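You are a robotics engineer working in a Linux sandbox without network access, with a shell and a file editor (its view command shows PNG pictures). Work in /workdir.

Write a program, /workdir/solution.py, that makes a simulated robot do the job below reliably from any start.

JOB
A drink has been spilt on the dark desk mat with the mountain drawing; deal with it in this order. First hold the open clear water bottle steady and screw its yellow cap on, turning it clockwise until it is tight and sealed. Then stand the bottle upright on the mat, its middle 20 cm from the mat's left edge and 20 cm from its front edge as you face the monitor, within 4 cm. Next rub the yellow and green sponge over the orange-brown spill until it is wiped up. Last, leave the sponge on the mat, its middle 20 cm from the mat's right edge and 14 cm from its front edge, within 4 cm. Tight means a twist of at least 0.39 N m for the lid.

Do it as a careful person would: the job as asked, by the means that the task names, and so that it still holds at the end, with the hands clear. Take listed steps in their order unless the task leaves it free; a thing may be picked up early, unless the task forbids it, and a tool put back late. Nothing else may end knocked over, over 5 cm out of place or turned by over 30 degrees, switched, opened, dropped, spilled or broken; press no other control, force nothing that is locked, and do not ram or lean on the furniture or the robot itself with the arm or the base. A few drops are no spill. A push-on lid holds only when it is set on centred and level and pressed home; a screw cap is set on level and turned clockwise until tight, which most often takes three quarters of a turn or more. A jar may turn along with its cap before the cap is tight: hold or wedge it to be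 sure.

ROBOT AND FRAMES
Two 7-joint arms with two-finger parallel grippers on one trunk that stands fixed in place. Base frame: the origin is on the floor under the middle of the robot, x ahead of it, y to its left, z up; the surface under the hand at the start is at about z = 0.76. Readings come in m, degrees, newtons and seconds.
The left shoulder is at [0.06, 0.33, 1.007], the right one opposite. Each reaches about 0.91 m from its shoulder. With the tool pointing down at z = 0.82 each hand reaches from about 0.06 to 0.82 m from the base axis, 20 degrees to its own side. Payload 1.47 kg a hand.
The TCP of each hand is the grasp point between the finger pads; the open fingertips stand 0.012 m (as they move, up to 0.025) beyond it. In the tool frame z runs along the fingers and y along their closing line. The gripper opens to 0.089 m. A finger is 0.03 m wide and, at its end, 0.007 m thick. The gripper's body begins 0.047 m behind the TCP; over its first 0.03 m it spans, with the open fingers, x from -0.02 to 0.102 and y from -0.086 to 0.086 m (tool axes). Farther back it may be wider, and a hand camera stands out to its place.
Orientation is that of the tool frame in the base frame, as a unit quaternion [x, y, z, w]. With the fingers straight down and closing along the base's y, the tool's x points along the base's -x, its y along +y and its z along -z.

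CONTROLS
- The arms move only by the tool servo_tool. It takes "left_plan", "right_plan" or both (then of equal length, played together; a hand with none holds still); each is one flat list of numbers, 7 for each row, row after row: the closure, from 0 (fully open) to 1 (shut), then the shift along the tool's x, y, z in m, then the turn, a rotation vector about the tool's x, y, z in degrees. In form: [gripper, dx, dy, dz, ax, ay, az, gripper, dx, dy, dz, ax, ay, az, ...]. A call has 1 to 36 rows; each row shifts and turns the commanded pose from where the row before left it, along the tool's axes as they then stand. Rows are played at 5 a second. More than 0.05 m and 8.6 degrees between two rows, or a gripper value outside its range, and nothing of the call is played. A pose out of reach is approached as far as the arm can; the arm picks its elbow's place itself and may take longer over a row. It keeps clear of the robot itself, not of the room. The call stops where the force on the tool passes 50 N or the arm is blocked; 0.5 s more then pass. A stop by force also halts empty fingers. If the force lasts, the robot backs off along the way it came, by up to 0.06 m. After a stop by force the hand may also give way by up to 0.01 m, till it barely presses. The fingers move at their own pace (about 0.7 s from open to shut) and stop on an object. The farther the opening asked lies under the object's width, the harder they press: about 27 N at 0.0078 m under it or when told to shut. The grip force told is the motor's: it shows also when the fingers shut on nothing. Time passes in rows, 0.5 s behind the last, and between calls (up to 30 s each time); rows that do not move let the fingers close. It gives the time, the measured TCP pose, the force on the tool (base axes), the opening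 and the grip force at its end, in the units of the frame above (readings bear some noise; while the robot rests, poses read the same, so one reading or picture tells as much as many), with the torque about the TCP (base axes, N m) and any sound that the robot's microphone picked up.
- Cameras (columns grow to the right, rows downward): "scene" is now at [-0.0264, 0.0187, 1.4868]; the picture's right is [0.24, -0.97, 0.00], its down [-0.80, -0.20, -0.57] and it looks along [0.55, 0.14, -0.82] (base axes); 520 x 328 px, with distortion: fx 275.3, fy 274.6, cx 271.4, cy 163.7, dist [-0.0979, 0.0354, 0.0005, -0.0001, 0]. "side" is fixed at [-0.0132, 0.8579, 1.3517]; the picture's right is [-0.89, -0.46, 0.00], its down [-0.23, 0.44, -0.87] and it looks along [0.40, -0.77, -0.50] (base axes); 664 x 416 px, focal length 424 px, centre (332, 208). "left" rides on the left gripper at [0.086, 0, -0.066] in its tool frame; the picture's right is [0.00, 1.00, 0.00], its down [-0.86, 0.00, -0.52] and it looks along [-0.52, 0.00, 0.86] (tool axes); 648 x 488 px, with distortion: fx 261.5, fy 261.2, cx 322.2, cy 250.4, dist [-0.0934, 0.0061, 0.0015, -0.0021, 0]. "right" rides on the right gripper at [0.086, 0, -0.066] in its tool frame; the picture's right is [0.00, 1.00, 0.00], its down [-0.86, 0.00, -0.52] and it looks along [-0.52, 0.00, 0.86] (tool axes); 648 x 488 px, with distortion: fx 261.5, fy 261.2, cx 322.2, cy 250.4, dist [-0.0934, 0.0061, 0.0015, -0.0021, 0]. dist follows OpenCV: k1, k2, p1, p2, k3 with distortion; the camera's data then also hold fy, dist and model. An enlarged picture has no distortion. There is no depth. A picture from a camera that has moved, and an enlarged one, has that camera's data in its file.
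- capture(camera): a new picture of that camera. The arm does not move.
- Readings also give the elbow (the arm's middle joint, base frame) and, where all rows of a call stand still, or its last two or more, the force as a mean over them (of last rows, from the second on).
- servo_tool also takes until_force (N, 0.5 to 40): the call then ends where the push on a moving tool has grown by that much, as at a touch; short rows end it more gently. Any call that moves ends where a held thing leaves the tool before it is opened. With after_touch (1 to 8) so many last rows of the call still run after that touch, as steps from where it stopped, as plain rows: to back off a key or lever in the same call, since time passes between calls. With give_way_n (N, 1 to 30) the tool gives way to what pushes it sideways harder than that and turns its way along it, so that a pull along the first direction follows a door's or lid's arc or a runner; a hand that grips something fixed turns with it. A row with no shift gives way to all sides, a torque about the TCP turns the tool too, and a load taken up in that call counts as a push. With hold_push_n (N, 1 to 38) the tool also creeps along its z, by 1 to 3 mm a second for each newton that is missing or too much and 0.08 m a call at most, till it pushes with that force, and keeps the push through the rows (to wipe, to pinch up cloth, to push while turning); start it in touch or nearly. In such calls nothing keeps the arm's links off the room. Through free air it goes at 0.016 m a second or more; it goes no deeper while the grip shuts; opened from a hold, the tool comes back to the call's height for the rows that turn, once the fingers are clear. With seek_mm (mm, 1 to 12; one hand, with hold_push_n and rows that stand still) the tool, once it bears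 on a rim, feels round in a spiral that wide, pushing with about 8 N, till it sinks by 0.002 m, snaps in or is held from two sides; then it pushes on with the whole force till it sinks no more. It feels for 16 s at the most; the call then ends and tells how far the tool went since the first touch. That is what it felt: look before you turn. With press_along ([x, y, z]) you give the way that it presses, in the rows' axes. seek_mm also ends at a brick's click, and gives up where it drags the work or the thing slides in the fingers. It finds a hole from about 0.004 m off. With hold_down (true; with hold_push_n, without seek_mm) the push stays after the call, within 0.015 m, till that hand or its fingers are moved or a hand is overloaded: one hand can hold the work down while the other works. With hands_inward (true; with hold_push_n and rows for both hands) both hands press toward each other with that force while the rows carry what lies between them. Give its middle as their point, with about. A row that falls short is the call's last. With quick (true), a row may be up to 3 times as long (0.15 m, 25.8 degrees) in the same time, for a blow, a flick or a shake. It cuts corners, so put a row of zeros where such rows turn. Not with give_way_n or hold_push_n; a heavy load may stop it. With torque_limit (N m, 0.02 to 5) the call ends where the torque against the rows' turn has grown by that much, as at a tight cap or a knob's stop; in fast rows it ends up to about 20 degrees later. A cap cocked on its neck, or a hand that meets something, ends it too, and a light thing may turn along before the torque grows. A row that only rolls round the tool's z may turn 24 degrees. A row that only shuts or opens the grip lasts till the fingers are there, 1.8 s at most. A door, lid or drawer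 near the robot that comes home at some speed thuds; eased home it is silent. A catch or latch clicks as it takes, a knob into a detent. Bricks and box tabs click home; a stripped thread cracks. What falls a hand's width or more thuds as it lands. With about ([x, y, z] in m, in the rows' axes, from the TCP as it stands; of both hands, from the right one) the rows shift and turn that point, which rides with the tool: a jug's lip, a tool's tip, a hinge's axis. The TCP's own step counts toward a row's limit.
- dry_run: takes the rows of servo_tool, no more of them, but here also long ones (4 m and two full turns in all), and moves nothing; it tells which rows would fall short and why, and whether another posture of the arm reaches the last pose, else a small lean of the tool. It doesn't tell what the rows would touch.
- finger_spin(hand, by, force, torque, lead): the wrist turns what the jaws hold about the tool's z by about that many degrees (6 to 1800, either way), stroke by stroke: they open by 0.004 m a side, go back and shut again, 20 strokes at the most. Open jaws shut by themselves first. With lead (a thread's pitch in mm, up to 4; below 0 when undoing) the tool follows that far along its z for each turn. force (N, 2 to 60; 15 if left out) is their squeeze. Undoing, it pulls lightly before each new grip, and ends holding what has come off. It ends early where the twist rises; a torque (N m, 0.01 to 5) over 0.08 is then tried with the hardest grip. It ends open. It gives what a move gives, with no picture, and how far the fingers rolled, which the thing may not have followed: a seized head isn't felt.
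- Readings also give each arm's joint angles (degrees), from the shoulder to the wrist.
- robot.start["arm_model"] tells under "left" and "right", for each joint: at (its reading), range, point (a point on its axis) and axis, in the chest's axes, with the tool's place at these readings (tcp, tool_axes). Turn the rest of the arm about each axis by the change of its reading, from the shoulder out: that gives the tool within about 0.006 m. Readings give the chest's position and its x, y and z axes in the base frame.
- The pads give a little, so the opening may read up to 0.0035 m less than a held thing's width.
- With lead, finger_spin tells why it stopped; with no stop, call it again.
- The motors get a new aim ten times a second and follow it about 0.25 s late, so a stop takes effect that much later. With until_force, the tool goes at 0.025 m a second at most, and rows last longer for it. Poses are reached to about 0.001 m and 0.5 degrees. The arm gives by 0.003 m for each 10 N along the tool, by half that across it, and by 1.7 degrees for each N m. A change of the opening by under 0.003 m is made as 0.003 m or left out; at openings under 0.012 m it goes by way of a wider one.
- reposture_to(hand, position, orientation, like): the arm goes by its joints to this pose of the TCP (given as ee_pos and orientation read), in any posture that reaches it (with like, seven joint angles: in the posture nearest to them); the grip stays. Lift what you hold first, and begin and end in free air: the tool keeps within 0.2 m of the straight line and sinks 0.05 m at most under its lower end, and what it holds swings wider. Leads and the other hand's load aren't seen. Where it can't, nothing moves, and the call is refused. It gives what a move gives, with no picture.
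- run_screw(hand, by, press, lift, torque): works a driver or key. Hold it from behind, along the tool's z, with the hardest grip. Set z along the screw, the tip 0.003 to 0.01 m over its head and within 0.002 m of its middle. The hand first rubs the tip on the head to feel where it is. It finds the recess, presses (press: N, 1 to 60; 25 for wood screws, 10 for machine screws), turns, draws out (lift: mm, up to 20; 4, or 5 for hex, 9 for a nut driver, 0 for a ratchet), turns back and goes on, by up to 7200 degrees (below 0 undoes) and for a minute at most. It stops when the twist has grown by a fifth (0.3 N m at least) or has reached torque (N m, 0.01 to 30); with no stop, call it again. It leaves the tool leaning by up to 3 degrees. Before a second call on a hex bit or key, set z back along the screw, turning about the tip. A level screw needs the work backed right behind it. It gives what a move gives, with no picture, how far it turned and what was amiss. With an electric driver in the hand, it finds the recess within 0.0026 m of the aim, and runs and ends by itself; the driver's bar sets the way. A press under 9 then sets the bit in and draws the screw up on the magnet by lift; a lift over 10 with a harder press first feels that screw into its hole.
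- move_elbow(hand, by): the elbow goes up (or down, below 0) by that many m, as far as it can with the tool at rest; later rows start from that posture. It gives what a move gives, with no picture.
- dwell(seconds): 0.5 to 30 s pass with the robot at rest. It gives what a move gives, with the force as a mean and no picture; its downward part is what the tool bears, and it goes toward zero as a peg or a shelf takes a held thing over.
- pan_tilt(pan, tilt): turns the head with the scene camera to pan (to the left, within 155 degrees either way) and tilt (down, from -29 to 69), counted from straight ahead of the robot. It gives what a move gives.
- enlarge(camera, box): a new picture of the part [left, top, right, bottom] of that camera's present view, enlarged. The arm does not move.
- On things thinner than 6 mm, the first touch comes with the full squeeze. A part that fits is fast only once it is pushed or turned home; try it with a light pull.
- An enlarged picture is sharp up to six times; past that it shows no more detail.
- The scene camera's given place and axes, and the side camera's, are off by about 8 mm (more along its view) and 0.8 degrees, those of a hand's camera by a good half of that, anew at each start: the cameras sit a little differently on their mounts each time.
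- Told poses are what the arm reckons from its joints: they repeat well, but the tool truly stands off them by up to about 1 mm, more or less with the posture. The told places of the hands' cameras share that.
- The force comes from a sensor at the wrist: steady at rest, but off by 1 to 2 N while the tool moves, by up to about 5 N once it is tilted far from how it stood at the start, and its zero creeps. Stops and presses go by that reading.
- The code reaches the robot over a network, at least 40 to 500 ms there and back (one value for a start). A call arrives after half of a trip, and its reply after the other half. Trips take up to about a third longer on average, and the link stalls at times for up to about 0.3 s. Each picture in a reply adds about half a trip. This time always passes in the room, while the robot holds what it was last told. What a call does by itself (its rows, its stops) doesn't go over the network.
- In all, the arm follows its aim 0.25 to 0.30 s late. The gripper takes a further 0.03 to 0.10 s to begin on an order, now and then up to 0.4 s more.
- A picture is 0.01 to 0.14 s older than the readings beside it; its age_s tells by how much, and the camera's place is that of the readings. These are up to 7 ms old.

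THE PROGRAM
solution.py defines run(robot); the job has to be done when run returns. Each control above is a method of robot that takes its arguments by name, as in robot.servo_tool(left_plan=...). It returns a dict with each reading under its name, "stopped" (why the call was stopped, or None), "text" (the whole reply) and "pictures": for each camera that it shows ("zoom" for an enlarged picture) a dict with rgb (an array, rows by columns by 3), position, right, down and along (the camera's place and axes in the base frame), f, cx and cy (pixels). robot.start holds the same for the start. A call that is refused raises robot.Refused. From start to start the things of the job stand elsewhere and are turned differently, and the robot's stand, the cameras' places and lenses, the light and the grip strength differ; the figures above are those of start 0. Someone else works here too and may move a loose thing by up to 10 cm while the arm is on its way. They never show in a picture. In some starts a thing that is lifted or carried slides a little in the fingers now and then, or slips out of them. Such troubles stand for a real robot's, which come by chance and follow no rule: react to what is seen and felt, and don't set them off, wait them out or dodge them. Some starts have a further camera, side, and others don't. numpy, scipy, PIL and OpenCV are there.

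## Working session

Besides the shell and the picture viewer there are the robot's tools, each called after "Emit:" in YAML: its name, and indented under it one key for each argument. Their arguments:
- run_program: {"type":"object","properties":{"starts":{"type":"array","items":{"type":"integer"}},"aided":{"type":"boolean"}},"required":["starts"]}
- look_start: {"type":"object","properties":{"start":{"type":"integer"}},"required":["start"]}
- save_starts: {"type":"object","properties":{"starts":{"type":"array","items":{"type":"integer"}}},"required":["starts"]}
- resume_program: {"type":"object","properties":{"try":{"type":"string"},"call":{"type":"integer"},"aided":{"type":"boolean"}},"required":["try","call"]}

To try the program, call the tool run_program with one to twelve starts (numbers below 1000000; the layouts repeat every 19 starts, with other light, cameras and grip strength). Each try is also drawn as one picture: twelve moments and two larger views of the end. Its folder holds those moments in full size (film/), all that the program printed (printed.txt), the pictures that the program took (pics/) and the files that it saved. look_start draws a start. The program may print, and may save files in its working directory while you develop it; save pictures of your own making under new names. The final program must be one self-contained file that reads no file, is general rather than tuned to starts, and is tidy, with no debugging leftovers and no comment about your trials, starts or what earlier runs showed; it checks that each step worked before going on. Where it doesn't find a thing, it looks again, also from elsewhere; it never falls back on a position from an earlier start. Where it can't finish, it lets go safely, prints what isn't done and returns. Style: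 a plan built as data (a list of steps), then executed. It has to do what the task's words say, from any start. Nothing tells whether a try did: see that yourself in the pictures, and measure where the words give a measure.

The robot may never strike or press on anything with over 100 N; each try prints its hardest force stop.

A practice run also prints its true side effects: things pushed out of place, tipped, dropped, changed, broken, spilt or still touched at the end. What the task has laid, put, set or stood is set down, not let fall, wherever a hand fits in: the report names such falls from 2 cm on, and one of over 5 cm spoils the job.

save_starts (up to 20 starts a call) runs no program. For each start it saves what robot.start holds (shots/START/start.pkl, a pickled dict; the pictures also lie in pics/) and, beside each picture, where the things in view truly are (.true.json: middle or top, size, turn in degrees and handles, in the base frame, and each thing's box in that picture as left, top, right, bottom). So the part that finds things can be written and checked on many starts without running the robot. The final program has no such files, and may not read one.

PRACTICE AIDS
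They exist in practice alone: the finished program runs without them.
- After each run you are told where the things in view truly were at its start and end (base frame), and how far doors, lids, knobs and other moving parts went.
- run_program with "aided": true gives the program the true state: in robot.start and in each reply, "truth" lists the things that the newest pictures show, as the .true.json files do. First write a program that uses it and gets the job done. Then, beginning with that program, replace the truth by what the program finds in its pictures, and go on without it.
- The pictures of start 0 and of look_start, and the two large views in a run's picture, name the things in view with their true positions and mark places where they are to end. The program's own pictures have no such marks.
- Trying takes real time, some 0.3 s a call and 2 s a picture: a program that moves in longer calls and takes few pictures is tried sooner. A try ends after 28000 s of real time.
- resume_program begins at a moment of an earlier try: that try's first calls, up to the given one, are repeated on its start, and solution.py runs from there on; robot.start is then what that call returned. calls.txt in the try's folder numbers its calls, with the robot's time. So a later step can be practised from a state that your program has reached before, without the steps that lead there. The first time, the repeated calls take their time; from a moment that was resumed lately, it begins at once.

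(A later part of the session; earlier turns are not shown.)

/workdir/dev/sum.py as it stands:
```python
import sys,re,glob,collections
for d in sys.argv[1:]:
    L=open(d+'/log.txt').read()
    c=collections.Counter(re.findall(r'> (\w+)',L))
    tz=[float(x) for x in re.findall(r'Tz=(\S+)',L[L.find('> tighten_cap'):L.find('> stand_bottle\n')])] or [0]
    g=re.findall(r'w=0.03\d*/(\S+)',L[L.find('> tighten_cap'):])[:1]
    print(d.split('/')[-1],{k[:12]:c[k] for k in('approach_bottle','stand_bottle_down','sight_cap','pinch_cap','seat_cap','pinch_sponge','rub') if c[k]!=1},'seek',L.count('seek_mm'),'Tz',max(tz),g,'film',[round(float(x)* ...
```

Emit:
run_program:
  starts: [106,107,108,109,110,111,118,119,120,121,122,123]

```text
start 106: the program ran to its end; ended at 276 s after 139 calls; force stops 0; side effects: none; picture: runs/018_start106/film.png
truly, at the start (base frame, m): water bottle middle [0.582, 0.083, 0.87], turned 102.0 degrees; desk mat top [0.47, 0.01, 0.763], turned -90.0 degrees; sponge middle [0.353, -0.23, 0.779]; lid middle [0.45, 0.15, 0.77], turned -90.0 degrees; desk mat middle [0.51, -0.005, 0.762], turned -90.0 degrees; amplifier volume knob middle [0.691, 0.282, 0.902], turned to 0.0 degrees (shut 0.0, open 270.0); headphone level knob middle [0.684, -0.216, 0.942], turned to 0.0 degrees (shut 0.0, open 270.0); monitor screen middle [0.789, 0.08, 1.184], turned to -0.0 degrees (shut 0.0, open 14.0); computer power button middle [0.689, -0.335, 0.979], slid to -0.0 (shut 0.0, open 0.002); amplifier valve middle [0.77, 0.246, 0.966], turned -90.0 degrees
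truly, at the end (base frame, m): water bottle middle [0.516, 0.241, 0.87], turned 116.0 degrees; desk mat top [0.47, 0.01, 0.763], turned -90.0 degrees; sponge middle [0.452, -0.254, 0.779]; lid middle [0.516, 0.241, 0.973], turned 22.0 degrees; headphone level knob middle [0.684, -0.216, 0.942], turned to 0.0 degrees (shut 0.0, open 270.0); amplifier volume knob middle [0.691, 0.282, 0.902], turned to 0.0 degrees (shut 0.0, open 270.0); input button middle [0.691, -0.216, 0.898], slid to -0.0 (shut 0.0, open 0.002); amplifier gain switch middle [0.693, 0.328, 0.899], turned to -0.0 degrees (shut 0.0, open 34.0); amplifier power switch middle [0.693, 0.35, 0.899], turned to -0.0 degrees (shut 0.0, open 34.0)
truly, parts that move: amplifier volume knob turns from 0 (shut) to 270 (open) degrees: 0 at the start, 0 to 0 on the way, 0 at the end; headphone level knob turns from 0 (shut) to 270 (open) degrees: 0 at the start, 0 to 0 on the way, 0 at the end; monitor screen turns from 0 (shut) to 14 (open) degrees: -0 at the start, -0 to -0 on the way, -0 at the end; computer power button slides from 0 (shut) to 2 (open) mm: -0 at the start, -0 to -0 on the way, -0 at the end; amplifier gain switch turns from 0 (shut) to 34 (open) degrees: -0 at the start, -0 to -0 on the way, -0 at the end; amplifier power switch turns from 0 (shut) to 34 (open) degrees: -0 at the start, -0 to -0 on the way, -0 at the end; input button slides from 0 (shut) to 2 (open) mm: -0 at the start, -0 to -0 on the way, -0 at the end; watch puck turns from 0 (shut) to 88 (open) degrees: 0 at the start, 0 to 0 on the way, 0 at the end
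Done: find the mat and the things on it.
Done: hold the bottle steady.
Done: set the cap on the bottle.
Done: screw the cap tight.
Done: stand the bottle at its place.
Done: wipe up the spill.
Done: leave the sponge at its place.
Done: check that all has stayed in place.

start 107: the program ran to its end; ended at 294 s after 166 calls; force stops 0; side effects: none; picture: runs/018_start107/film.png
truly, at the start (base frame, m): water bottle middle [0.535, 0.076, 0.87], turned -81.0 degrees; desk mat top [0.47, 0.01, 0.763], turned -90.0 degrees; sponge middle [0.368, -0.2, 0.779]; amplifier volume knob middle [0.691, 0.282, 0.902], turned to 0.0 degrees (shut 0.0, open 270.0); lid middle [0.45, 0.15, 0.77], turned -90.0 degrees; monitor screen middle [0.789, 0.08, 1.184], turned to -0.0 degrees (shut 0.0, open 14.0); amplifier valve middle [0.77, 0.246, 0.966], turned -90.0 degrees; headphone level knob middle [0.684, -0.216, 0.942], turned to 0.0 degrees (shut 0.0, open 270.0); computer power button middle [0.689, -0.335, 0.979], slid to -0.0 (shut 0.0, open 0.002)
truly, at the end (base frame, m): water bottle middle [0.517, 0.257, 0.87], turned -67.0 degrees; desk mat top [0.47, 0.01, 0.763], turned -90.0 degrees; sponge middle [0.454, -0.248, 0.779]; lid middle [0.517, 0.257, 0.973], turned 27.0 degrees; headphone level knob middle [0.684, -0.216, 0.942], turned to 0.0 degrees (shut 0.0, open 270.0); computer power button middle [0.689, -0.335, 0.979], slid to -0.0 (shut 0.0, open 0.002); headphone gain switch middle [0.685, -0.187, 0.94], turned to -0.0 degrees (shut 0.0, open 34.0); headphone amplifier power switch middle [0.685, -0.167, 0.94], turned to -0.0 degrees (shut 0.0, open 34.0); amplifier volume knob middle [0.691, 0.282, 0.902], turned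 to 0.0 degrees (shut 0.0, open 270.0); input button middle [0.691, -0.216, 0.898], slid to -0.0 (shut 0.0, open 0.002); amplifier gain switch middle [0.693, 0.328, 0.899], turned to -0.0 degrees (shut 0.0, open 34.0); amplifier power switch middle [0.693, 0.35, 0.899], turned to -0.0 degrees (shut 0.0, open 34.0); monitor power button middle [0.791, -0.246, 1.046], slid to -0.0 (shut 0.0, open 0.002)
truly, parts that move: amplifier volume knob turns from 0 (shut) to 270 (open) degrees: 0 at the start, 0 to 0 on the way, 0 at the end; monitor screen turns from 0 (shut) to 14 (open) degrees: -0 at the start, -0 to -0 on the way, -0 at the end; headphone level knob turns from 0 (shut) to 270 (open) degrees: 0 at the start, 0 to 0 on the way, 0 at the end; computer power button slides from 0 (shut) to 2 (open) mm: -0 at the start, -0 to -0 on the way, -0 at the end; input button slides from 0 (shut) to 2 (open) mm: -0 at the start, -0 to -0 on the way, -0 at the end; monitor power button slides from 0 (shut) to 2 (open) mm: -0 at the start, -0 to -0 on the way, -0 at the end; amplifier gain switch turns from 0 (shut) to 34 (open) degrees: -0 at the start, -0 to -0 on the way, -0 at the end; amplifier power switch turns from 0 (shut) to 34 (open) degrees: -0 at the start, -0 to -0 on the way, -0 at the end
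Done: find the mat and the things on it.
Done: hold the bottle steady.
Done: set the cap on the bottle.
Done: screw the cap tight.
Done: stand the bottle at its place.
Done: wipe up the spill.
Done: leave the sponge at its place.
Done: check that all has stayed in place.

start 108: the program ran to its end; ended at 290 s after 156 calls; force stops 0; side effects: none; picture: runs/018_start108/film.png
truly, at the start (base frame, m): water bottle middle [0.439, 0.059, 0.87], turned 65.0 degrees; desk mat top [0.42, 0.01, 0.763], turned -90.0 degrees; sponge middle [0.411, -0.287, 0.779]; lid middle [0.4, 0.15, 0.77], turned -90.0 degrees; headphone level knob middle [0.634, -0.216, 0.942], turned to 0.0 degrees (shut 0.0, open 270.0); computer power button middle [0.639, -0.335, 0.979], slid to -0.0 (shut 0.0, open 0.002); amplifier volume knob middle [0.641, 0.282, 0.902], turned to 0.0 degrees (shut 0.0, open 270.0); monitor screen middle [0.739, 0.08, 1.184], turned to -0.0 degrees (shut 0.0, open 14.0); input button middle [0.641, -0.216, 0.898], slid to -0.0 (shut 0.0, open 0.002); desk mat middle [0.46, -0.005, 0.762], turned -90.0 degrees; amplifier valve middle [0.72, 0.246, 0.966], turned -90.0 degrees; remote control middle [0.678, 0.194, 0.826], turned -90.0 degrees; portable drive middle [0.732, 0.178, 0.895], turned -90.0 degrees; headphone amplifier middle [0.72, -0.187, 0.94], turned -90.0 degrees; watch puck middle [0.595, -0.276, 0.793], turned to 0.0 degrees (shut 0.0, open 88.0); game controller middle [0.745, 0.058, 0.918], turned -84.0 degrees
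truly, at the end (base frame, m): water bottle middle [0.464, 0.243, 0.87], turned 73.0 degrees; desk mat top [0.42, 0.01, 0.763], turned -90.0 degrees; sponge middle [0.4, -0.263, 0.779]; lid middle [0.464, 0.243, 0.973], turned 15.0 degrees; headphone level knob middle [0.634, -0.216, 0.942], turned to 0.0 degrees (shut 0.0, open 270.0); headphone gain switch middle [0.635, -0.187, 0.94], turned to -0.0 degrees (shut 0.0, open 34.0); headphone amplifier power switch middle [0.635, -0.167, 0.94], turned to -0.0 degrees (shut 0.0, open 34.0); amplifier volume knob middle [0.641, 0.282, 0.902], turned to 0.0 degrees (shut 0.0, open 270.0); input button middle [0.641, -0.216, 0.898], slid to -0.0 (shut 0.0, open 0.002); amplifier gain switch middle [0.643, 0.328, 0.899], turned to -0.0 degrees (shut 0.0, open 34.0); monitor screen middle [0.739, 0.08, 1.184], turned to -0.0 degrees (shut 0.0, open 14.0); amplifier valve middle [0.72, 0.246, 0.966], turned -90.0 degrees; headphone amplifier middle [0.72, -0.187, 0.94], turned -90.0 degrees; watch puck middle [0.595, -0.276, 0.793], turned to 0.0 degrees (shut 0.0, open 88.0)
truly, parts that move: headphone level knob turns from 0 (shut) to 270 (open) degrees: 0 at the start, 0 to 0 on the way, 0 at the end; computer power button slides from 0 (shut) to 2 (open) mm: -0 at the start, -0 to -0 on the way, -0 at the end; amplifier volume knob turns from 0 (shut) to 270 (open) degrees: 0 at the start, 0 to 0 on the way, 0 at the end; monitor screen turns from 0 (shut) to 14 (open) degrees: -0 at the start, -0 to -0 on the way, -0 at the end; input button slides from 0 (shut) to 2 (open) mm: -0 at the start, -0 to -0 on the way, -0 at the end; watch puck turns from 0 (shut) to 88 (open) degrees: 0 at the start, 0 to 0 on the way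, 0 at the end; amplifier gain switch turns from 0 (shut) to 34 (open) degrees: -0 at the start, -0 to -0 on the way, -0 at the end; amplifier power switch turns from 0 (shut) to 34 (open) degrees: -0 at the start, -0 to -0 on the way, -0 at the end
Done: find the mat and the things on it.
Done: hold the bottle steady.
Done: set the cap on the bottle.
Done: screw the cap tight.
Done: stand the bottle at its place.
Done: wipe up the spill.
Done: leave the sponge at its place.
Done: check that all has stayed in place.

start 109: the program ran to its end; ended at 302 s after 154 calls; force stops 0; side effects: none; picture: runs/018_start109/film.png
truly, at the start (base frame, m): water bottle middle [0.456, 0.03, 0.87], turned -30.0 degrees; desk mat top [0.37, -0.04, 0.763], turned -90.0 degrees; sponge middle [0.364, -0.313, 0.779]; headphone level knob middle [0.584, -0.266, 0.942], turned to 0.0 degrees (shut 0.0, open 270.0); monitor screen middle [0.689, 0.03, 1.184], turned to -0.0 degrees (shut 0.0, open 14.0); computer power button middle [0.589, -0.385, 0.979], slid to -0.0 (shut 0.0, open 0.002); amplifier volume knob middle [0.591, 0.232, 0.902], turned to 0.0 degrees (shut 0.0, open 270.0); input button middle [0.591, -0.266, 0.898], slid to -0.0 (shut 0.0, open 0.002); amplifier valve middle [0.67, 0.196, 0.966], turned -90.0 degrees; lid middle [0.35, 0.1, 0.77], turned -90.0 degrees; monitor power button middle [0.691, -0.296, 1.046], slid to -0.0 (shut 0.0, open 0.002); headphone amplifier middle [0.67, -0.237, 0.94], turned -90.0 degrees; portable drive middle [0.682, 0.128, 0.895], turned -90.0 degrees; monitor turntable middle [0.747, 0.022, 1.011], turned to 0.0 degrees (shut 0.0, open 6.0); remote control middle [0.628, 0.144, 0.826], turned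 -90.0 degrees; desk mat middle [0.41, -0.055, 0.762], turned -90.0 degrees
truly, at the end (base frame, m): water bottle middle [0.415, 0.191, 0.87], turned -20.0 degrees; desk mat top [0.37, -0.04, 0.763], turned -90.0 degrees; sponge middle [0.35, -0.307, 0.779]; lid middle [0.415, 0.191, 0.973], turned 23.0 degrees; headphone level knob middle [0.584, -0.266, 0.942], turned to 0.0 degrees (shut 0.0, open 270.0); headphone gain switch middle [0.585, -0.237, 0.94], turned to -0.0 degrees (shut 0.0, open 34.0); headphone amplifier power switch middle [0.585, -0.217, 0.94], turned to -0.0 degrees (shut 0.0, open 34.0); computer power button middle [0.589, -0.385, 0.979], slid to -0.0 (shut 0.0, open 0.002); amplifier volume knob middle [0.591, 0.232, 0.902], turned to 0.0 degrees (shut 0.0, open 270.0); input button middle [0.591, -0.266, 0.898], slid to -0.0 (shut 0.0, open 0.002); amplifier gain switch middle [0.593, 0.278, 0.899], turned to -0.0 degrees (shut 0.0, open 34.0); monitor power button middle [0.691, -0.296, 1.046], slid to -0.0 (shut 0.0, open 0.002); amplifier power switch middle [0.593, 0.3, 0.899], turned to -0.0 degrees (shut 0.0, open 34.0); amplifier valve middle [0.67, 0.196, 0.966], turned -90.0 degrees; headphone amplifier middle [0.67, -0.237, 0.94], turned -90.0 degrees; monitor screen middle [0.689, 0.03, 1.184], turned to -0.0 degrees (shut 0.0, open 14.0)
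truly, parts that move: headphone level knob turns from 0 (shut) to 270 (open) degrees: 0 at the start, 0 to 0 on the way, 0 at the end; monitor screen turns from 0 (shut) to 14 (open) degrees: -0 at the start, -0 to -0 on the way, -0 at the end; computer power button slides from 0 (shut) to 2 (open) mm: -0 at the start, -0 to -0 on the way, -0 at the end; amplifier volume knob turns from 0 (shut) to 270 (open) degrees: 0 at the start, 0 to 0 on the way, 0 at the end; input button slides from 0 (shut) to 2 (open) mm: -0 at the start, -0 to -0 on the way, -0 at the end; monitor power button slides from 0 (shut) to 2 (open) mm: -0 at the start, -0 to -0 on the way, -0 at the end; monitor turntable turns from 0 (shut) to 6 (open) degrees: 0 at the start, 0 to 0 on the way, 0 at the end; watch puck turns from 0 (shut) to 88 (open) degrees: 0 at the start, 0 to 0 on the way, 0 at the end
Done: find the mat and the things on it.
Done: hold the bottle steady.
Done: set the cap on the bottle.
Done: screw the cap tight.
Done: stand the bottle at its place.
Done: wipe up the spill.
Done: leave the sponge at its place.
Done: check that all has stayed in place.

start 110: the program ran to its end; ended at 290 s after 154 calls; force stops 0; side effects: none; picture: runs/018_start110/film.png
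truly, at the start (base frame, m): water bottle middle [0.305, 0.114, 0.87], turned -172.0 degrees; desk mat top [0.37, 0.06, 0.763], turned -90.0 degrees; sponge middle [0.477, -0.086, 0.779]; headphone level knob middle [0.584, -0.166, 0.942], turned to 0.0 degrees (shut 0.0, open 270.0); computer power button middle [0.589, -0.285, 0.979], slid to -0.0 (shut 0.0, open 0.002); headphone amplifier middle [0.67, -0.137, 0.94], turned -90.0 degrees; audio converter middle [0.671, -0.133, 0.897], turned -90.0 degrees; monitor screen middle [0.689, 0.13, 1.184], turned to -0.0 degrees (shut 0.0, open 14.0); remote control middle [0.628, -0.004, 0.826], turned -90.0 degrees; monitor turntable middle [0.747, 0.122, 1.011], turned to 0.0 degrees (shut 0.0, open 6.0); mini computer middle [0.686, -0.347, 0.961], turned -91.0 degrees; organiser tray middle [0.647, 0.004, 0.825], turned -90.0 degrees; watch puck middle [0.545, -0.226, 0.793], turned to 0.0 degrees (shut 0.0, open 88.0); game controller middle [0.695, 0.108, 0.918], turned -84.0 degrees; monitor middle [0.708, 0.108, 0.879], turned -91.0 degrees; amplifier volume knob middle [0.591, 0.332, 0.902], turned to 0.0 degrees (shut 0.0, open 270.0)
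truly, at the end (base frame, m): water bottle middle [0.406, 0.289, 0.87], turned -171.0 degrees; desk mat top [0.37, 0.06, 0.763], turned -90.0 degrees; sponge middle [0.352, -0.21, 0.779]; lid middle [0.406, 0.289, 0.973], turned 11.0 degrees; computer power button middle [0.589, -0.285, 0.979], slid to -0.0 (shut 0.0, open 0.002); headphone level knob middle [0.584, -0.166, 0.942], turned to 0.0 degrees (shut 0.0, open 270.0); headphone gain switch middle [0.585, -0.137, 0.94], turned to -0.0 degrees (shut 0.0, open 34.0); headphone amplifier power switch middle [0.585, -0.117, 0.94], turned to -0.0 degrees (shut 0.0, open 34.0); monitor screen middle [0.689, 0.13, 1.184], turned to -0.0 degrees (shut 0.0, open 14.0); input button middle [0.591, -0.166, 0.898], slid to -0.0 (shut 0.0, open 0.002); amplifier volume knob middle [0.591, 0.332, 0.902], turned to 0.0 degrees (shut 0.0, open 270.0); amplifier valve middle [0.67, 0.296, 0.966], turned -90.0 degrees; amplifier gain switch middle [0.593, 0.378, 0.899], turned to -0.0 degrees (shut 0.0, open 34.0); amplifier power switch middle [0.593, 0.4, 0.899], turned to -0.0 degrees (shut 0.0, open 34.0); headphone amplifier middle [0.67, -0.137, 0.94], turned -90.0 degrees; mini computer middle [0.686, -0.347, 0.961], turned -91.0 degrees
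truly, parts that move: headphone level knob turns from 0 (shut) to 270 (open) degrees: 0 at the start, 0 to 0 on the way, 0 at the end; computer power button slides from 0 (shut) to 2 (open) mm: -0 at the start, -0 to -0 on the way, -0 at the end; monitor screen turns from 0 (shut) to 14 (open) degrees: -0 at the start, -0 to -0 on the way, -0 at the end; monitor turntable turns from 0 (shut) to 6 (open) degrees: 0 at the start, 0 to 0 on the way, 0 at the end; watch puck turns from 0 (shut) to 88 (open) degrees: 0 at the start, 0 to 0 on the way, 0 at the end; amplifier volume knob turns from 0 (shut) to 270 (open) degrees: 0 at the start, 0 to 0 on the way, 0 at the end; amplifier gain switch turns from 0 (shut) to 34 (open) degrees: -0 at the start, -0 to -0 on the way, -0 at the end; amplifier power switch turns from 0 (shut) to 34 (open) degrees: -0 at the start, -0 to -0 on the way, -0 at the end
Done: find the mat and the things on it.
Done: hold the bottle steady.
Done: set the cap on the bottle.
Done: screw the cap tight.
Done: stand the bottle at its place.
Done: wipe up the spill.
Done: leave the sponge at its place.
Done: check that all has stayed in place.

start 111: the program ran to its end; ended at 268 s after 140 calls; force stops 0; side effects: none; picture: runs/018_start111/film.png
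truly, at the start (base frame, m): water bottle middle [0.499, 0.054, 0.87], turned -71.0 degrees; desk mat top [0.37, 0.01, 0.763], turned -90.0 degrees; sponge middle [0.378, -0.181, 0.779]; monitor screen middle [0.689, 0.08, 1.184], turned to -0.0 degrees (shut 0.0, open 14.0); headphone level knob middle [0.584, -0.216, 0.942], turned to 0.0 degrees (shut 0.0, open 270.0); monitor power button middle [0.691, -0.245, 1.046], slid to -0.0 (shut 0.0, open 0.002); amplifier volume knob middle [0.591, 0.282, 0.902], turned to 0.0 degrees (shut 0.0, open 270.0); headphone amplifier middle [0.67, -0.186, 0.94], turned -90.0 degrees; amplifier valve middle [0.67, 0.246, 0.966], turned -90.0 degrees; audio converter middle [0.671, -0.183, 0.897], turned -90.0 degrees; lid middle [0.35, 0.15, 0.77], turned -90.0 degrees
truly, at the end (base frame, m): water bottle middle [0.407, 0.244, 0.87], turned -52.0 degrees; desk mat top [0.37, 0.01, 0.763], turned -90.0 degrees; sponge middle [0.349, -0.256, 0.779]; lid middle [0.407, 0.244, 0.973], turned 30.0 degrees; headphone level knob middle [0.584, -0.216, 0.942], turned to 0.0 degrees (shut 0.0, open 270.0); headphone gain switch middle [0.585, -0.187, 0.94], turned to -0.0 degrees (shut 0.0, open 34.0); headphone amplifier power switch middle [0.585, -0.167, 0.94], turned to -0.0 degrees (shut 0.0, open 34.0); monitor power button middle [0.691, -0.245, 1.046], slid to -0.0 (shut 0.0, open 0.002); input button middle [0.592, -0.216, 0.898], slid to -0.0 (shut 0.0, open 0.002); amplifier volume knob middle [0.591, 0.282, 0.902], turned to 0.0 degrees (shut 0.0, open 270.0); monitor screen middle [0.689, 0.08, 1.184], turned to -0.0 degrees (shut 0.0, open 14.0); amplifier gain switch middle [0.593, 0.328, 0.899], turned to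 -0.0 degrees (shut 0.0, open 34.0); amplifier valve middle [0.67, 0.246, 0.966], turned -90.0 degrees; headphone amplifier middle [0.67, -0.186, 0.94], turned -90.0 degrees; audio converter middle [0.671, -0.183, 0.897], turned -90.0 degrees; watch puck middle [0.545, -0.276, 0.793], turned to 0.0 degrees (shut 0.0, open 88.0)
truly, parts that move: monitor screen turns from 0 (shut) to 14 (open) degrees: -0 at the start, -0 to -0 on the way, -0 at the end; headphone level knob turns from 0 (shut) to 270 (open) degrees: 0 at the start, 0 to 0 on the way, 0 at the end; monitor power button slides from 0 (shut) to 2 (open) mm: -0 at the start, -0 to -0 on the way, -0 at the end; amplifier volume knob turns from 0 (shut) to 270 (open) degrees: 0 at the start, 0 to 0 on the way, 0 at the end; monitor turntable turns from 0 (shut) to 6 (open) degrees: 0 at the start, 0 to 0 on the way, 0 at the end; watch puck turns from 0 (shut) to 88 (open) degrees: 0 at the start, 0 to 0 on the way, 0 at the end; amplifier gain switch turns from 0 (shut) to 34 (open) degrees: -0 at the start, -0 to -0 on the way, -0 at the end; headphone gain switch turns from 0 (shut) to 34 (open) degrees: -0 at the start, -0 to -0 on the way, -0 at the end
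Done: find the mat and the things on it.
Done: hold the bottle steady.
Done: set the cap on the bottle.
Done: screw the cap tight.
Done: stand the bottle at its place.
Done: wipe up the spill.
Done: leave the sponge at its place.
Done: check that all has stayed in place.

start 118: the program ran to its end; ended at 299 s after 154 calls; force stops 0; side effects: none; picture: runs/018_start118/film.png
truly, at the start (base frame, m): water bottle middle [0.406, 0.071, 0.87], turned -50.0 degrees; desk mat top [0.47, 0.01, 0.763], turned -90.0 degrees; sponge middle [0.376, -0.218, 0.779]; headphone level knob middle [0.684, -0.216, 0.942], turned to 0.0 degrees (shut 0.0, open 270.0); monitor screen middle [0.789, 0.08, 1.184], turned to -0.0 degrees (shut 0.0, open 14.0); computer power button middle [0.689, -0.335, 0.979], slid to -0.0 (shut 0.0, open 0.002); lid middle [0.45, 0.15, 0.77], turned -90.0 degrees
truly, at the end (base frame, m): water bottle middle [0.51, 0.241, 0.87], turned -52.0 degrees; desk mat top [0.47, 0.01, 0.763], turned -90.0 degrees; sponge middle [0.448, -0.254, 0.779]; lid middle [0.51, 0.241, 0.973], turned -6.0 degrees; computer power button middle [0.689, -0.335, 0.979], slid to -0.0 (shut 0.0, open 0.002); headphone level knob middle [0.684, -0.216, 0.942], turned to 0.0 degrees (shut 0.0, open 270.0); headphone gain switch middle [0.685, -0.187, 0.94], turned to -0.0 degrees (shut 0.0, open 34.0); amplifier volume knob middle [0.691, 0.282, 0.902], turned to 0.0 degrees (shut 0.0, open 270.0); input button middle [0.691, -0.216, 0.898], slid to -0.0 (shut 0.0, open 0.002); amplifier gain switch middle [0.693, 0.328, 0.899], turned to -0.0 degrees (shut 0.0, open 34.0); amplifier power switch middle [0.693, 0.35, 0.899],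 turned to -0.0 degrees (shut 0.0, open 34.0); monitor power button middle [0.791, -0.246, 1.046], slid to -0.0 (shut 0.0, open 0.002)
truly, parts that move: headphone level knob turns from 0 (shut) to 270 (open) degrees: 0 at the start, 0 to 0 on the way, 0 at the end; monitor screen turns from 0 (shut) to 14 (open) degrees: -0 at the start, -0 to -0 on the way, -0 at the end; computer power button slides from 0 (shut) to 2 (open) mm: -0 at the start, -0 to -0 on the way, -0 at the end; amplifier volume knob turns from 0 (shut) to 270 (open) degrees: 0 at the start, 0 to 0 on the way, 0 at the end; monitor power button slides from 0 (shut) to 2 (open) mm: -0 at the start, -0 to -0 on the way, -0 at the end; amplifier gain switch turns from 0 (shut) to 34 (open) degrees: -0 at the start, -0 to -0 on the way, -0 at the end; amplifier power switch turns from 0 (shut) to 34 (open) degrees: -0 at the start, -0 to -0 on the way, -0 at the end; headphone gain switch turns from 0 (shut) to 34 (open) degrees: -0 at the start, -0 to -0 on the way, -0 at the end
Done: find the mat and the things on it.
Done: hold the bottle steady.
Done: set the cap on the bottle.
Done: screw the cap tight.
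Done: stand the bottle at its place.
Done: wipe up the spill.
Done: leave the sponge at its place.
Done: check that all has stayed in place.

start 119: the program ran to its end; ended at 279 s after 152 calls; force stops 0; side effects: none; picture: runs/018_start119/film.png
truly, at the start (base frame, m): water bottle middle [0.583, 0.101, 0.87], turned 96.0 degrees; desk mat top [0.47, 0.01, 0.763], turned -90.0 degrees; sponge middle [0.363, -0.175, 0.779]; headphone level knob middle [0.684, -0.216, 0.942], turned to 0.0 degrees (shut 0.0, open 270.0); lid middle [0.45, 0.15, 0.77], turned -90.0 degrees; monitor screen middle [0.789, 0.08, 1.184], turned to -0.0 degrees (shut 0.0, open 14.0); lens cover middle [0.739, 0.096, 1.4], turned to -0.0 degrees (shut 0.0, open 150.0)
truly, at the end (base frame, m): water bottle middle [0.511, 0.248, 0.87], turned 108.0 degrees; desk mat top [0.47, 0.01, 0.763], turned -90.0 degrees; sponge middle [0.448, -0.253, 0.779]; lid middle [0.511, 0.248, 0.973], turned 24.0 degrees; headphone level knob middle [0.684, -0.216, 0.942], turned to 0.0 degrees (shut 0.0, open 270.0); headphone gain switch middle [0.685, -0.187, 0.94], turned to -0.0 degrees (shut 0.0, open 34.0); headphone amplifier power switch middle [0.685, -0.167, 0.94], turned to -0.0 degrees (shut 0.0, open 34.0); amplifier volume knob middle [0.691, 0.282, 0.902], turned to 0.0 degrees (shut 0.0, open 270.0); input button middle [0.691, -0.216, 0.898], slid to -0.0 (shut 0.0, open 0.002); amplifier gain switch middle [0.693, 0.328, 0.899], turned to -0.0 degrees (shut 0.0, open 34.0); amplifier power switch middle [0.693, 0.35, 0.899], turned to -0.0 degrees (shut 0.0, open 34.0); monitor power button middle [0.791, -0.246, 1.046], slid to -0.0 (shut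 0.0, open 0.002)
truly, parts that move: headphone level knob turns from 0 (shut) to 270 (open) degrees: 0 at the start, 0 to 0 on the way, 0 at the end; monitor screen turns from 0 (shut) to 14 (open) degrees: -0 at the start, -0 to -0 on the way, -0 at the end; lens cover turns from 0 (shut) to 150 (open) degrees: -0 at the start, -0 to -0 on the way, -0 at the end; amplifier volume knob turns from 0 (shut) to 270 (open) degrees: 0 at the start, 0 to 0 on the way, 0 at the end; monitor power button slides from 0 (shut) to 2 (open) mm: -0 at the start, -0 to -0 on the way, -0 at the end; amplifier gain switch turns from 0 (shut) to 34 (open) degrees: -0 at the start, -0 to -0 on the way, -0 at the end; amplifier power switch turns from 0 (shut) to 34 (open) degrees: -0 at the start, -0 to -0 on the way, -0 at the end; input button slides from 0 (shut) to 2 (open) mm: -0 at the start, -0 to -0 on the way, -0 at the end
Done: find the mat and the things on it.
Done: hold the bottle steady.
Done: set the cap on the bottle.
Done: screw the cap tight.
Done: stand the bottle at its place.
Done: wipe up the spill.
Done: leave the sponge at its place.
Done: check that all has stayed in place.

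start 120: the program ran to its end; ended at 285 s after 155 calls; force stops 0; side effects: none; picture: runs/018_start120/film.png
truly, at the start (base frame, m): water bottle middle [0.53, 0.102, 0.87], turned -163.0 degrees; desk mat top [0.47, 0.01, 0.763], turned -90.0 degrees; sponge middle [0.548, -0.218, 0.779]; headphone level knob middle [0.684, -0.216, 0.942], turned to 0.0 degrees (shut 0.0, open 270.0); lid middle [0.45, 0.15, 0.77], turned -90.0 degrees; computer power button middle [0.689, -0.335, 0.979], slid to -0.0 (shut 0.0, open 0.002); desk mat middle [0.51, -0.005, 0.762], turned -90.0 degrees; amplifier volume knob middle [0.691, 0.282, 0.902], turned to 0.0 degrees (shut 0.0, open 270.0); headphone amplifier middle [0.77, -0.187, 0.94], turned -90.0 degrees
truly, at the end (base frame, m): water bottle middle [0.508, 0.243, 0.87], turned -153.0 degrees; desk mat top [0.47, 0.01, 0.763], turned -90.0 degrees; sponge middle [0.443, -0.255, 0.779]; lid middle [0.508, 0.243, 0.973], turned 23.0 degrees; headphone level knob middle [0.684, -0.216, 0.942], turned to 0.0 degrees (shut 0.0, open 270.0); headphone gain switch middle [0.685, -0.187, 0.94], turned to -0.0 degrees (shut 0.0, open 34.0); input button middle [0.691, -0.216, 0.898], slid to -0.0 (shut 0.0, open 0.002); amplifier volume knob middle [0.691, 0.282, 0.902], turned to 0.0 degrees (shut 0.0, open 270.0); amplifier gain switch middle [0.693, 0.328, 0.899], turned to -0.0 degrees (shut 0.0, open 34.0); amplifier power switch middle [0.693, 0.35, 0.899], turned to -0.0 degrees (shut 0.0, open 34.0)
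truly, parts that move: headphone level knob turns from 0 (shut) to 270 (open) degrees: 0 at the start, 0 to 0 on the way, 0 at the end; computer power button slides from 0 (shut) to 2 (open) mm: -0 at the start, -0 to -0 on the way, -0 at the end; amplifier volume knob turns from 0 (shut) to 270 (open) degrees: 0 at the start, 0 to 0 on the way, 0 at the end; amplifier gain switch turns from 0 (shut) to 34 (open) degrees: -0 at the start, -0 to -0 on the way, -0 at the end; amplifier power switch turns from 0 (shut) to 34 (open) degrees: -0 at the start, -0 to -0 on the way, -0 at the end; headphone amplifier power switch turns from 0 (shut) to 34 (open) degrees: -0 at the start, -0 to -0 on the way, -0 at the end; input button slides from 0 (shut) to 2 (open) mm: -0 at the start, -0 to -0 on the way, -0 at the end; watch puck turns from 0 (shut) to 88 (open) degrees: 0 at the start, 0 to 0 on the way, 0 at the end
Done: find the mat and the things on it.
Done: hold the bottle steady.
Done: set the cap on the bottle.
Done: screw the cap tight.
Done: stand the bottle at its place.
Done: wipe up the spill.
Done: leave the sponge at its place.
Done: check that all has stayed in place.

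start 121: the program ran to its end; ended at 312 s after 153 calls; force stops 0; side effects: none; picture: runs/018_start121/film.png
truly, at the start (base frame, m): water bottle middle [0.474, 0.146, 0.87], turned 12.0 degrees; desk mat top [0.42, 0.01, 0.763], turned -90.0 degrees; sponge middle [0.403, -0.173, 0.779]; headphone level knob middle [0.634, -0.216, 0.942], turned to 0.0 degrees (shut 0.0, open 270.0); monitor screen middle [0.739, 0.08, 1.184], turned to -0.0 degrees (shut 0.0, open 14.0); computer power button middle [0.639, -0.335, 0.979], slid to -0.0 (shut 0.0, open 0.002); lid middle [0.4, 0.15, 0.77], turned -90.0 degrees; amplifier volume knob middle [0.641, 0.282, 0.902], turned to 0.0 degrees (shut 0.0, open 270.0); headphone amplifier middle [0.72, -0.187, 0.94], turned -90.0 degrees; amplifier valve middle [0.72, 0.246, 0.966], turned -90.0 degrees; desk mat middle [0.46, -0.005, 0.762], turned -90.0 degrees; webcam middle [0.731, 0.095, 1.383], turned -91.0 degrees; audio converter middle [0.721, -0.183, 0.897], turned -90.0 degrees
truly, at the end (base frame, m): water bottle middle [0.467, 0.241, 0.87], turned 18.0 degrees; desk mat top [0.42, 0.01, 0.763], turned -90.0 degrees; sponge middle [0.4, -0.254, 0.779]; lid middle [0.467, 0.241, 0.973], turned 27.0 degrees; headphone level knob middle [0.634, -0.216, 0.942], turned to 0.0 degrees (shut 0.0, open 270.0); headphone gain switch middle [0.635, -0.187, 0.94], turned to -0.0 degrees (shut 0.0, open 34.0); headphone amplifier power switch middle [0.635, -0.167, 0.94], turned to -0.0 degrees (shut 0.0, open 34.0); amplifier volume knob middle [0.641, 0.282, 0.902], turned to 0.0 degrees (shut 0.0, open 270.0); input button middle [0.641, -0.216, 0.898], slid to -0.0 (shut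 0.0, open 0.002); amplifier gain switch middle [0.643, 0.328, 0.899], turned to -0.0 degrees (shut 0.0, open 34.0); amplifier power switch middle [0.643, 0.35, 0.899], turned to -0.0 degrees (shut 0.0, open 34.0); monitor screen middle [0.739, 0.08, 1.184], turned to -0.0 degrees (shut 0.0, open 14.0); amplifier valve middle [0.72, 0.246, 0.966], turned -90.0 degrees; headphone amplifier middle [0.72, -0.187, 0.94], turned -90.0 degrees; watch puck middle [0.595, -0.276, 0.793], turned to 0.0 degrees (shut 0.0, open 88.0); audio converter middle [0.721, -0.183, 0.897], turned -90.0 degrees
truly, parts that move: headphone level knob turns from 0 (shut) to 270 (open) degrees: 0 at the start, 0 to 0 on the way, 0 at the end; monitor screen turns from 0 (shut) to 14 (open) degrees: -0 at the start, -0 to -0 on the way, -0 at the end; computer power button slides from 0 (shut) to 2 (open) mm: -0 at the start, -0 to -0 on the way, -0 at the end; amplifier volume knob turns from 0 (shut) to 270 (open) degrees: 0 at the start, 0 to 0 on the way, 0 at the end; watch puck turns from 0 (shut) to 88 (open) degrees: 0 at the start, 0 to 0 on the way, 0 at the end; amplifier gain switch turns from 0 (shut) to 34 (open) degrees: -0 at the start, -0 to -0 on the way, -0 at the end; amplifier power switch turns from 0 (shut) to 34 (open) degrees: -0 at the start, -0 to -0 on the way, -0 at the end; headphone gain switch turns from 0 (shut) to 34 (open) degrees: -0 at the start, -0 to -0 on the way, -0 at the end
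Done: find the mat and the things on it.
Done: hold the bottle steady.
Done: set the cap on the bottle.
Done: screw the cap tight.
Done: stand the bottle at its place.
Done: wipe up the spill.
Done: leave the sponge at its place.
Done: check that all has stayed in place.

start 122: the program ran to its end; ended at 254 s after 137 calls; force stops 0; side effects: none; picture: runs/018_start122/film.png
truly, at the start (base frame, m): water bottle middle [0.556, 0.071, 0.87], turned -112.0 degrees; desk mat top [0.42, 0.01, 0.763], turned -90.0 degrees; sponge middle [0.37, -0.248, 0.779]; amplifier volume knob middle [0.641, 0.282, 0.902], turned to 0.0 degrees (shut 0.0, open 270.0); monitor screen middle [0.739, 0.08, 1.184], turned to -0.0 degrees (shut 0.0, open 14.0); amplifier valve middle [0.72, 0.246, 0.966], turned -90.0 degrees; lid middle [0.4, 0.15, 0.77], turned -90.0 degrees; lens cover middle [0.689, 0.096, 1.4], turned to -0.0 degrees (shut 0.0, open 150.0); portable drive middle [0.732, 0.178, 0.895], turned -90.0 degrees; headphone level knob middle [0.634, -0.216, 0.942], turned to 0.0 degrees (shut 0.0, open 270.0); valve amplifier middle [0.727, 0.308, 0.906], turned -90.0 degrees; remote control middle [0.678, 0.194, 0.826], turned -90.0 degrees; computer power button middle [0.639, -0.335, 0.979], slid to -0.0 (shut 0.0, open 0.002); monitor turntable middle [0.797, 0.072, 1.011], turned to 0.0 degrees (shut 0.0, open 6.0); organiser tray middle [0.697, 0.194, 0.825], turned -90.0 degrees; webcam middle [0.731, 0.095, 1.383], turned -91.0 degrees
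truly, at the end (base frame, m): water bottle middle [0.457, 0.246, 0.87], turned -95.0 degrees; desk mat top [0.42, 0.01, 0.763], turned -90.0 degrees; sponge middle [0.398, -0.253, 0.779]; lid middle [0.457, 0.246, 0.973], turned 29.0 degrees; headphone level knob middle [0.634, -0.216, 0.942], turned to 0.0 degrees (shut 0.0, open 270.0); headphone gain switch middle [0.635, -0.187, 0.94], turned to -0.0 degrees (shut 0.0, open 34.0); headphone amplifier power switch middle [0.635, -0.167, 0.94], turned to -0.0 degrees (shut 0.0, open 34.0); input button middle [0.641, -0.216, 0.898], slid to -0.0 (shut 0.0, open 0.002); amplifier volume knob middle [0.641, 0.282, 0.902], turned to 0.0 degrees (shut 0.0, open 270.0); amplifier gain switch middle [0.643, 0.328, 0.899], turned to -0.0 degrees (shut 0.0, open 34.0); amplifier power switch middle [0.643, 0.35, 0.899], turned to -0.0 degrees (shut 0.0, open 34.0); monitor screen middle [0.739, 0.08, 1.184], turned to -0.0 degrees (shut 0.0, open 14.0); amplifier valve middle [0.72, 0.246, 0.966], turned -90.0 degrees; headphone amplifier middle [0.72, -0.187, 0.94], turned -90.0 degrees; watch puck middle [0.595, -0.276, 0.793], turned to 0.0 degrees (shut 0.0, open 88.0); audio converter middle [0.721, -0.183, 0.897], turned -90.0 degrees
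truly, parts that move: amplifier volume knob turns from 0 (shut) to 270 (open) degrees: 0 at the start, 0 to 0 on the way, 0 at the end; monitor screen turns from 0 (shut) to 14 (open) degrees: -0 at the start, -0 to -0 on the way, -0 at the end; lens cover turns from 0 (shut) to 150 (open) degrees: -0 at the start, -0 to -0 on the way, -0 at the end; headphone level knob turns from 0 (shut) to 270 (open) degrees: 0 at the start, 0 to 0 on the way, 0 at the end; computer power button slides from 0 (shut) to 2 (open) mm: -0 at the start, -0 to -0 on the way, -0 at the end; monitor turntable turns from 0 (shut) to 6 (open) degrees: 0 at the start, 0 to 0 on the way, 0 at the end; input button slides from 0 (shut) to 2 (open) mm: -0 at the start, -0 to -0 on the way, -0 at the end; watch puck turns from 0 (shut) to 88 (open) degrees: 0 at the start, 0 to 0 on the way, 0 at the end
Done: find the mat and the things on it.
Done: hold the bottle steady.
Done: set the cap on the bottle.
Done: screw the cap tight.
Done: stand the bottle at its place.
Done: wipe up the spill.
Done: leave the sponge at its place.
Done: check that all has stayed in place.

start 123: the program ran to its end; ended at 242 s after 138 calls; force stops 0; side effects: none; picture: runs/018_start123/film.png
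truly, at the start (base frame, m): water bottle middle [0.554, 0.042, 0.87], turned -109.0 degrees; desk mat top [0.42, 0.01, 0.763], turned -90.0 degrees; sponge middle [0.293, -0.093, 0.779]; lid middle [0.4, 0.15, 0.77], turned -90.0 degrees; amplifier volume knob middle [0.641, 0.282, 0.902], turned to 0.0 degrees (shut 0.0, open 270.0); headphone level knob middle [0.634, -0.216, 0.942], turned to 0.0 degrees (shut 0.0, open 270.0); computer power button middle [0.639, -0.335, 0.979], slid to -0.0 (shut 0.0, open 0.002); monitor screen middle [0.739, 0.08, 1.184], turned to -0.0 degrees (shut 0.0, open 14.0); amplifier valve middle [0.72, 0.246, 0.966], turned -90.0 degrees; desk mat middle [0.46, -0.005, 0.762], turned -90.0 degrees; remote control middle [0.678, 0.194, 0.826], turned -90.0 degrees; portable drive middle [0.732, 0.178, 0.895], turned -90.0 degrees
truly, at the end (base frame, m): water bottle middle [0.464, 0.241, 0.87], turned -91.0 degrees; desk mat top [0.42, 0.01, 0.763], turned -90.0 degrees; sponge middle [0.4, -0.253, 0.779]; lid middle [0.464, 0.241, 0.973], turned 29.0 degrees; headphone level knob middle [0.634, -0.216, 0.942], turned to 0.0 degrees (shut 0.0, open 270.0); headphone gain switch middle [0.635, -0.187, 0.94], turned to -0.0 degrees (shut 0.0, open 34.0); headphone amplifier power switch middle [0.635, -0.167, 0.94], turned to -0.0 degrees (shut 0.0, open 34.0); amplifier volume knob middle [0.641, 0.282, 0.902], turned to 0.0 degrees (shut 0.0, open 270.0); input button middle [0.641, -0.216, 0.898], slid to -0.0 (shut 0.0, open 0.002); amplifier gain switch middle [0.643, 0.328, 0.899], turned to -0.0 degrees (shut 0.0, open 34.0); monitor screen middle [0.739, 0.08, 1.184], turned to -0.0 degrees (shut 0.0, open 14.0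); amplifier valve middle [0.72, 0.246, 0.966], turned -90.0 degrees; headphone amplifier middle [0.72, -0.187, 0.94], turned -90.0 degrees; watch puck middle [0.595, -0.276, 0.793], turned to 0.0 degrees (shut 0.0, open 88.0); audio converter middle [0.721, -0.183, 0.897], turned -90.0 degrees
truly, parts that move: amplifier volume knob turns from 0 (shut) to 270 (open) degrees: 0 at the start, 0 to 0 on the way, 0 at the end; headphone level knob turns from 0 (shut) to 270 (open) degrees: 0 at the start, 0 to 0 on the way, 0 at the end; computer power button slides from 0 (shut) to 2 (open) mm: -0 at the start, -0 to -0 on the way, -0 at the end; monitor screen turns from 0 (shut) to 14 (open) degrees: -0 at the start, -0 to -0 on the way, -0 at the end; watch puck turns from 0 (shut) to 88 (open) degrees: 0 at the start, 0 to 0 on the way, 0 at the end; amplifier gain switch turns from 0 (shut) to 34 (open) degrees: -0 at the start, -0 to -0 on the way, -0 at the end; headphone gain switch turns from 0 (shut) to 34 (open) degrees: -0 at the start, -0 to -0 on the way, -0 at the end; headphone amplifier power switch turns from 0 (shut) to 34 (open) degrees: -0 at the start, -0 to -0 on the way, -0 at the end
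Done: find the mat and the things on it.
Done: hold the bottle steady.
Done: set the cap on the bottle.
Done: screw the cap tight.
Done: stand the bottle at its place.
Done: wipe up the spill.
Done: leave the sponge at its place.
Done: check that all has stayed in place.
```

```bash
cd /workdir; python3 dev/sum.py runs/018_* | cut -c1-300; for s in 118 110; do L=runs/018_start$s/log.txt; n=$(grep -n "> seat_cap" $L | head -1 | cut -d: -f1); sed -n "$n,$((n+24))p" $L | grep "#" | sed -E 's/ +/ /g; s/ q=\[([^]]*,)([-0-9]+)\]/ q7=\2/' | cut -c1-200; echo; done
```

```text
018_start106 {} seek 0 Tz 0.62 ['26.3'] film [0] None [('see_sponge', 2)] T 0 set()
018_start107 {'stand_bottle': 3} seek 0 Tz 0.53 ['25.9'] film [0] None [('see_sponge', 4)] T 0 set()
018_start108 {'stand_bottle': 2} seek 0 Tz 0.59 ['26.9'] film [0] None [('see_sponge', 2)] T 0 set()
018_start109 {'stand_bottle': 2} seek 0 Tz 0.59 ['26.3'] film [0] None [('see_sponge', 2)] T 0 set()
018_start110 {'stand_bottle': 2} seek 0 Tz 0.54 ['26.0'] film [0] None [('see_sponge', 3)] T 0 set()
018_start111 {} seek 0 Tz 0.55 ['26.7'] film [0] None [('see_sponge', 1)] T 0 set()
018_start118 {'stand_bottle': 2} seek 0 Tz 0.53 ['25.9'] film [28] None [('see_sponge', 4)] T 0 set()
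018_start119 {'stand_bottle': 2} seek 0 Tz 0.57 ['26.6'] film [0] None [('see_sponge', 4)] T 0 set()
018_start120 {'stand_bottle': 2} seek 0 Tz 0.52 ['25.8'] film [0] None [('see_sponge', 4)] T 0 set()
018_start121 {'stand_bottle': 2} seek 0 Tz 0.55 ['26.4'] film [0] None [('see_sponge', 2)] T 0 set()
018_start122 {} seek 0 Tz 0.54 ['27.6'] film [0] None [('see_sponge', 1)] T 0 set()
018_start123 {} seek 0 Tz 0.49 ['26.3'] film [0] None [('see_sponge', 2)] T 0 set()
 #74 servo L t=125.3 p=[0.3995,0.0141,1.0115] F=[0.2,0.0,0.2] Tz=0.0 Txy=[0.0,0.03] w=0.0309/26.1 q7=144
 #75 servo {'until_force': 3} L t=128.6 p=[0.3989,0.014,0.9957] F=[0.4,0.0,0.5] Tz=0.01 Txy=[0.01,0.08] w=0.0309/25.5 q7=145 !! stopped in row 13 (left hand): TOUCH
 #76 servo {'hold_push_n': 4} L t=130.0 p=[0.3994,0.0136,0.9956] F=[-1.0,0.9,5.6] Tz=-0.01 Txy=[0.08,0.02] w=0.0309/25.9 q7=145
 #77 servo {'hold_push_n': 4, 'torque_limit': 0.12} L t=137.5 p=[0.399,0.0127,0.9935] F=[0.2,-2.3,3.4] Tz=0.04 Txy=[0.0,0.13] w=0.0309/26.2 q7=-56
 #78 servo L t=139.1 p=[0.3989,0.0128,0.9935] F=[0.2,-2.3,3.7] Tz=0.03 Txy=[-0.01,0.13] w=0.0309/25.5 q7=-59
 #79 servo {'hold_push_n': 4, 'torque_limit': 0.12} L t=141.7 p=[0.3982,0.0128,0.9929] F=[-0.3,-0.2,0.8] Tz=-0.22 Txy=[0.0,-0.01] w=0.0309/25.9 q7=-104 !! stopped in row 9 (left hand): the torque grew
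 #80 servo L t=143.2 p=[0.3985,0.013,0.9929] F=[0.0,-0.5,-0.1] Tz=0.3 Txy=[-0.01,0.05] w=0.0309/25.8 q7=-107
 #81 servo L t=144.8 p=[0.3984,0.0131,0.9929] F=[0.0,-0.4,0.1] Tz=0.39 Txy=[-0.02,0.0] w=0.0313/25.9 q7=-111
 #82 servo L t=146.3 p=[0.3984,0.0131,0.9929] F=[-0.2,-0.5,0.1] Tz=0.37 Txy=[0.01,0.13] w=0.0313/25.3 q7=-115
 #83 servo L t=147.9 p=[0.3982,0.0132,0.9928] F=[0.5,-0.7,0.0] Tz=0.53 Txy=[0.05,0.13] w=0.0313/25.0 q7=-118
 #84 servo L t=150.6 p=[0.398,0.013,0.9929] F=[0.2,0.0,0.2] Tz=0.01 Txy=[0.01,0.03] w=0.0503/0.1 q7=-118
 #85 servo L t=151.8 p=[0.3989,0.0137,1.0224] F=[0.3,0.2,-0.2] Tz=0.0 Txy=[-0.02,0.04] w=0.0503/0.1 q7=-118
 #86 captu {'camera': 'left'}

 #75 servo L t=122.8 p=[0.3971,0.0607,1.0111] F=[0.1,-0.5,0.3] Tz=0.01 Txy=[0.09,0.03] w=0.0314/26.7 q7=140
 #76 servo {'until_force': 3} L t=126.1 p=[0.3971,0.0608,0.9955] F=[0.2,0.2,0.2] Tz=0.03 Txy=[0.12,-0.14] w=0.0314/26.2 q7=140 !! stopped in row 13 (left hand): TOUCH
 #77 servo {'hold_push_n': 4} L t=127.4 p=[0.3971,0.0609,0.9955] F=[0.2,0.6,3.8] Tz=-0.02 Txy=[0.3,-0.26] w=0.0314/26.0 q7=140
 #78 servo {'hold_push_n': 4, 'torque_limit': 0.12} L t=134.9 p=[0.397,0.0611,0.9934] F=[0.6,0.5,3.6] Tz=0.03 Txy=[0.17,0.34] w=0.0314/26.7 q7=-58
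 #79 servo L t=136.4 p=[0.3971,0.0608,0.9934] F=[0.6,0.4,2.8] Tz=0.0 Txy=[0.03,0.05] w=0.0314/26.3 q7=-61
 #80 servo {'hold_push_n': 4, 'torque_limit': 0.12} L t=138.8 p=[0.3974,0.0609,0.9929] F=[0.3,0.1,1.5] Tz=-0.23 Txy=[0.18,0.05] w=0.0314/26.2 q7=-105 !! stopped in row 10 (left hand): the torque grew 
 #81 servo L t=140.3 p=[0.3976,0.0607,0.9929] F=[0.5,-0.8,0.0] Tz=0.28 Txy=[0.07,0.04] w=0.0314/26.2 q7=-108
 #82 servo L t=141.8 p=[0.3976,0.0611,0.9929] F=[0.7,-0.7,0.2] Tz=0.38 Txy=[0.26,0.1] w=0.0314/26.9 q7=-112
 #83 servo L t=143.3 p=[0.3974,0.0611,0.9929] F=[1.1,-0.3,0.1] Tz=0.41 Txy=[0.22,0.21] w=0.0314/25.9 q7=-115
 #84 servo L t=144.8 p=[0.3977,0.0608,0.9928] F=[0.7,-0.2,-0.2] Tz=0.54 Txy=[0.21,0.06] w=0.0307/26.2 q7=-119
 #85 servo L t=147.1 p=[0.3972,0.0604,0.9927] F=[0.0,0.0,0.5] Tz=0.0 Txy=[0.01,0.01] w=0.0506/0.0 q7=-119
 #86 servo L t=148.2 p=[0.3975,0.061,1.0226] F=[0.0,-0.3,0.0] Tz=0.0 Txy=[0.05,0.01] w=0.0506/0.0 q7=-119
 #87 captu {'camera': 'left'}
```

```bash
cd /workdir; ls runs/018_start118/pics | grep -i zoom; mkdir -p /tmp/v; python3 - <<'E'
import glob
from PIL import Image
a=[Image.open(sorted(glob.glob(f'/workdir/runs/018_start{s}/pics/*zoom*.png')+glob.glob(f'/workdir/runs/018_start{s}/pics/*zoom*.jpg'))[-1]).convert('RGB') for s in (118,119)]
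b=Image.open(sorted(glob.glob('/workdir/runs/018_start118/pics/*right*.png')+glob.glob('/workdir/runs/018_start118/pics/*right*.jpg'))[-1]).convert('RGB')
a=[x.resize((int(x.width*400/x.height),400)) for x in a+[b]]
o=Image.new('RGB',(sum(x.width for x in a),400)); w=0
for x in a: o.paste(x,(w,0)); w+=x.width
o.save('/tmp/v/a.png')
E
```

```text
175_zoom.json
175_zoom.png
```

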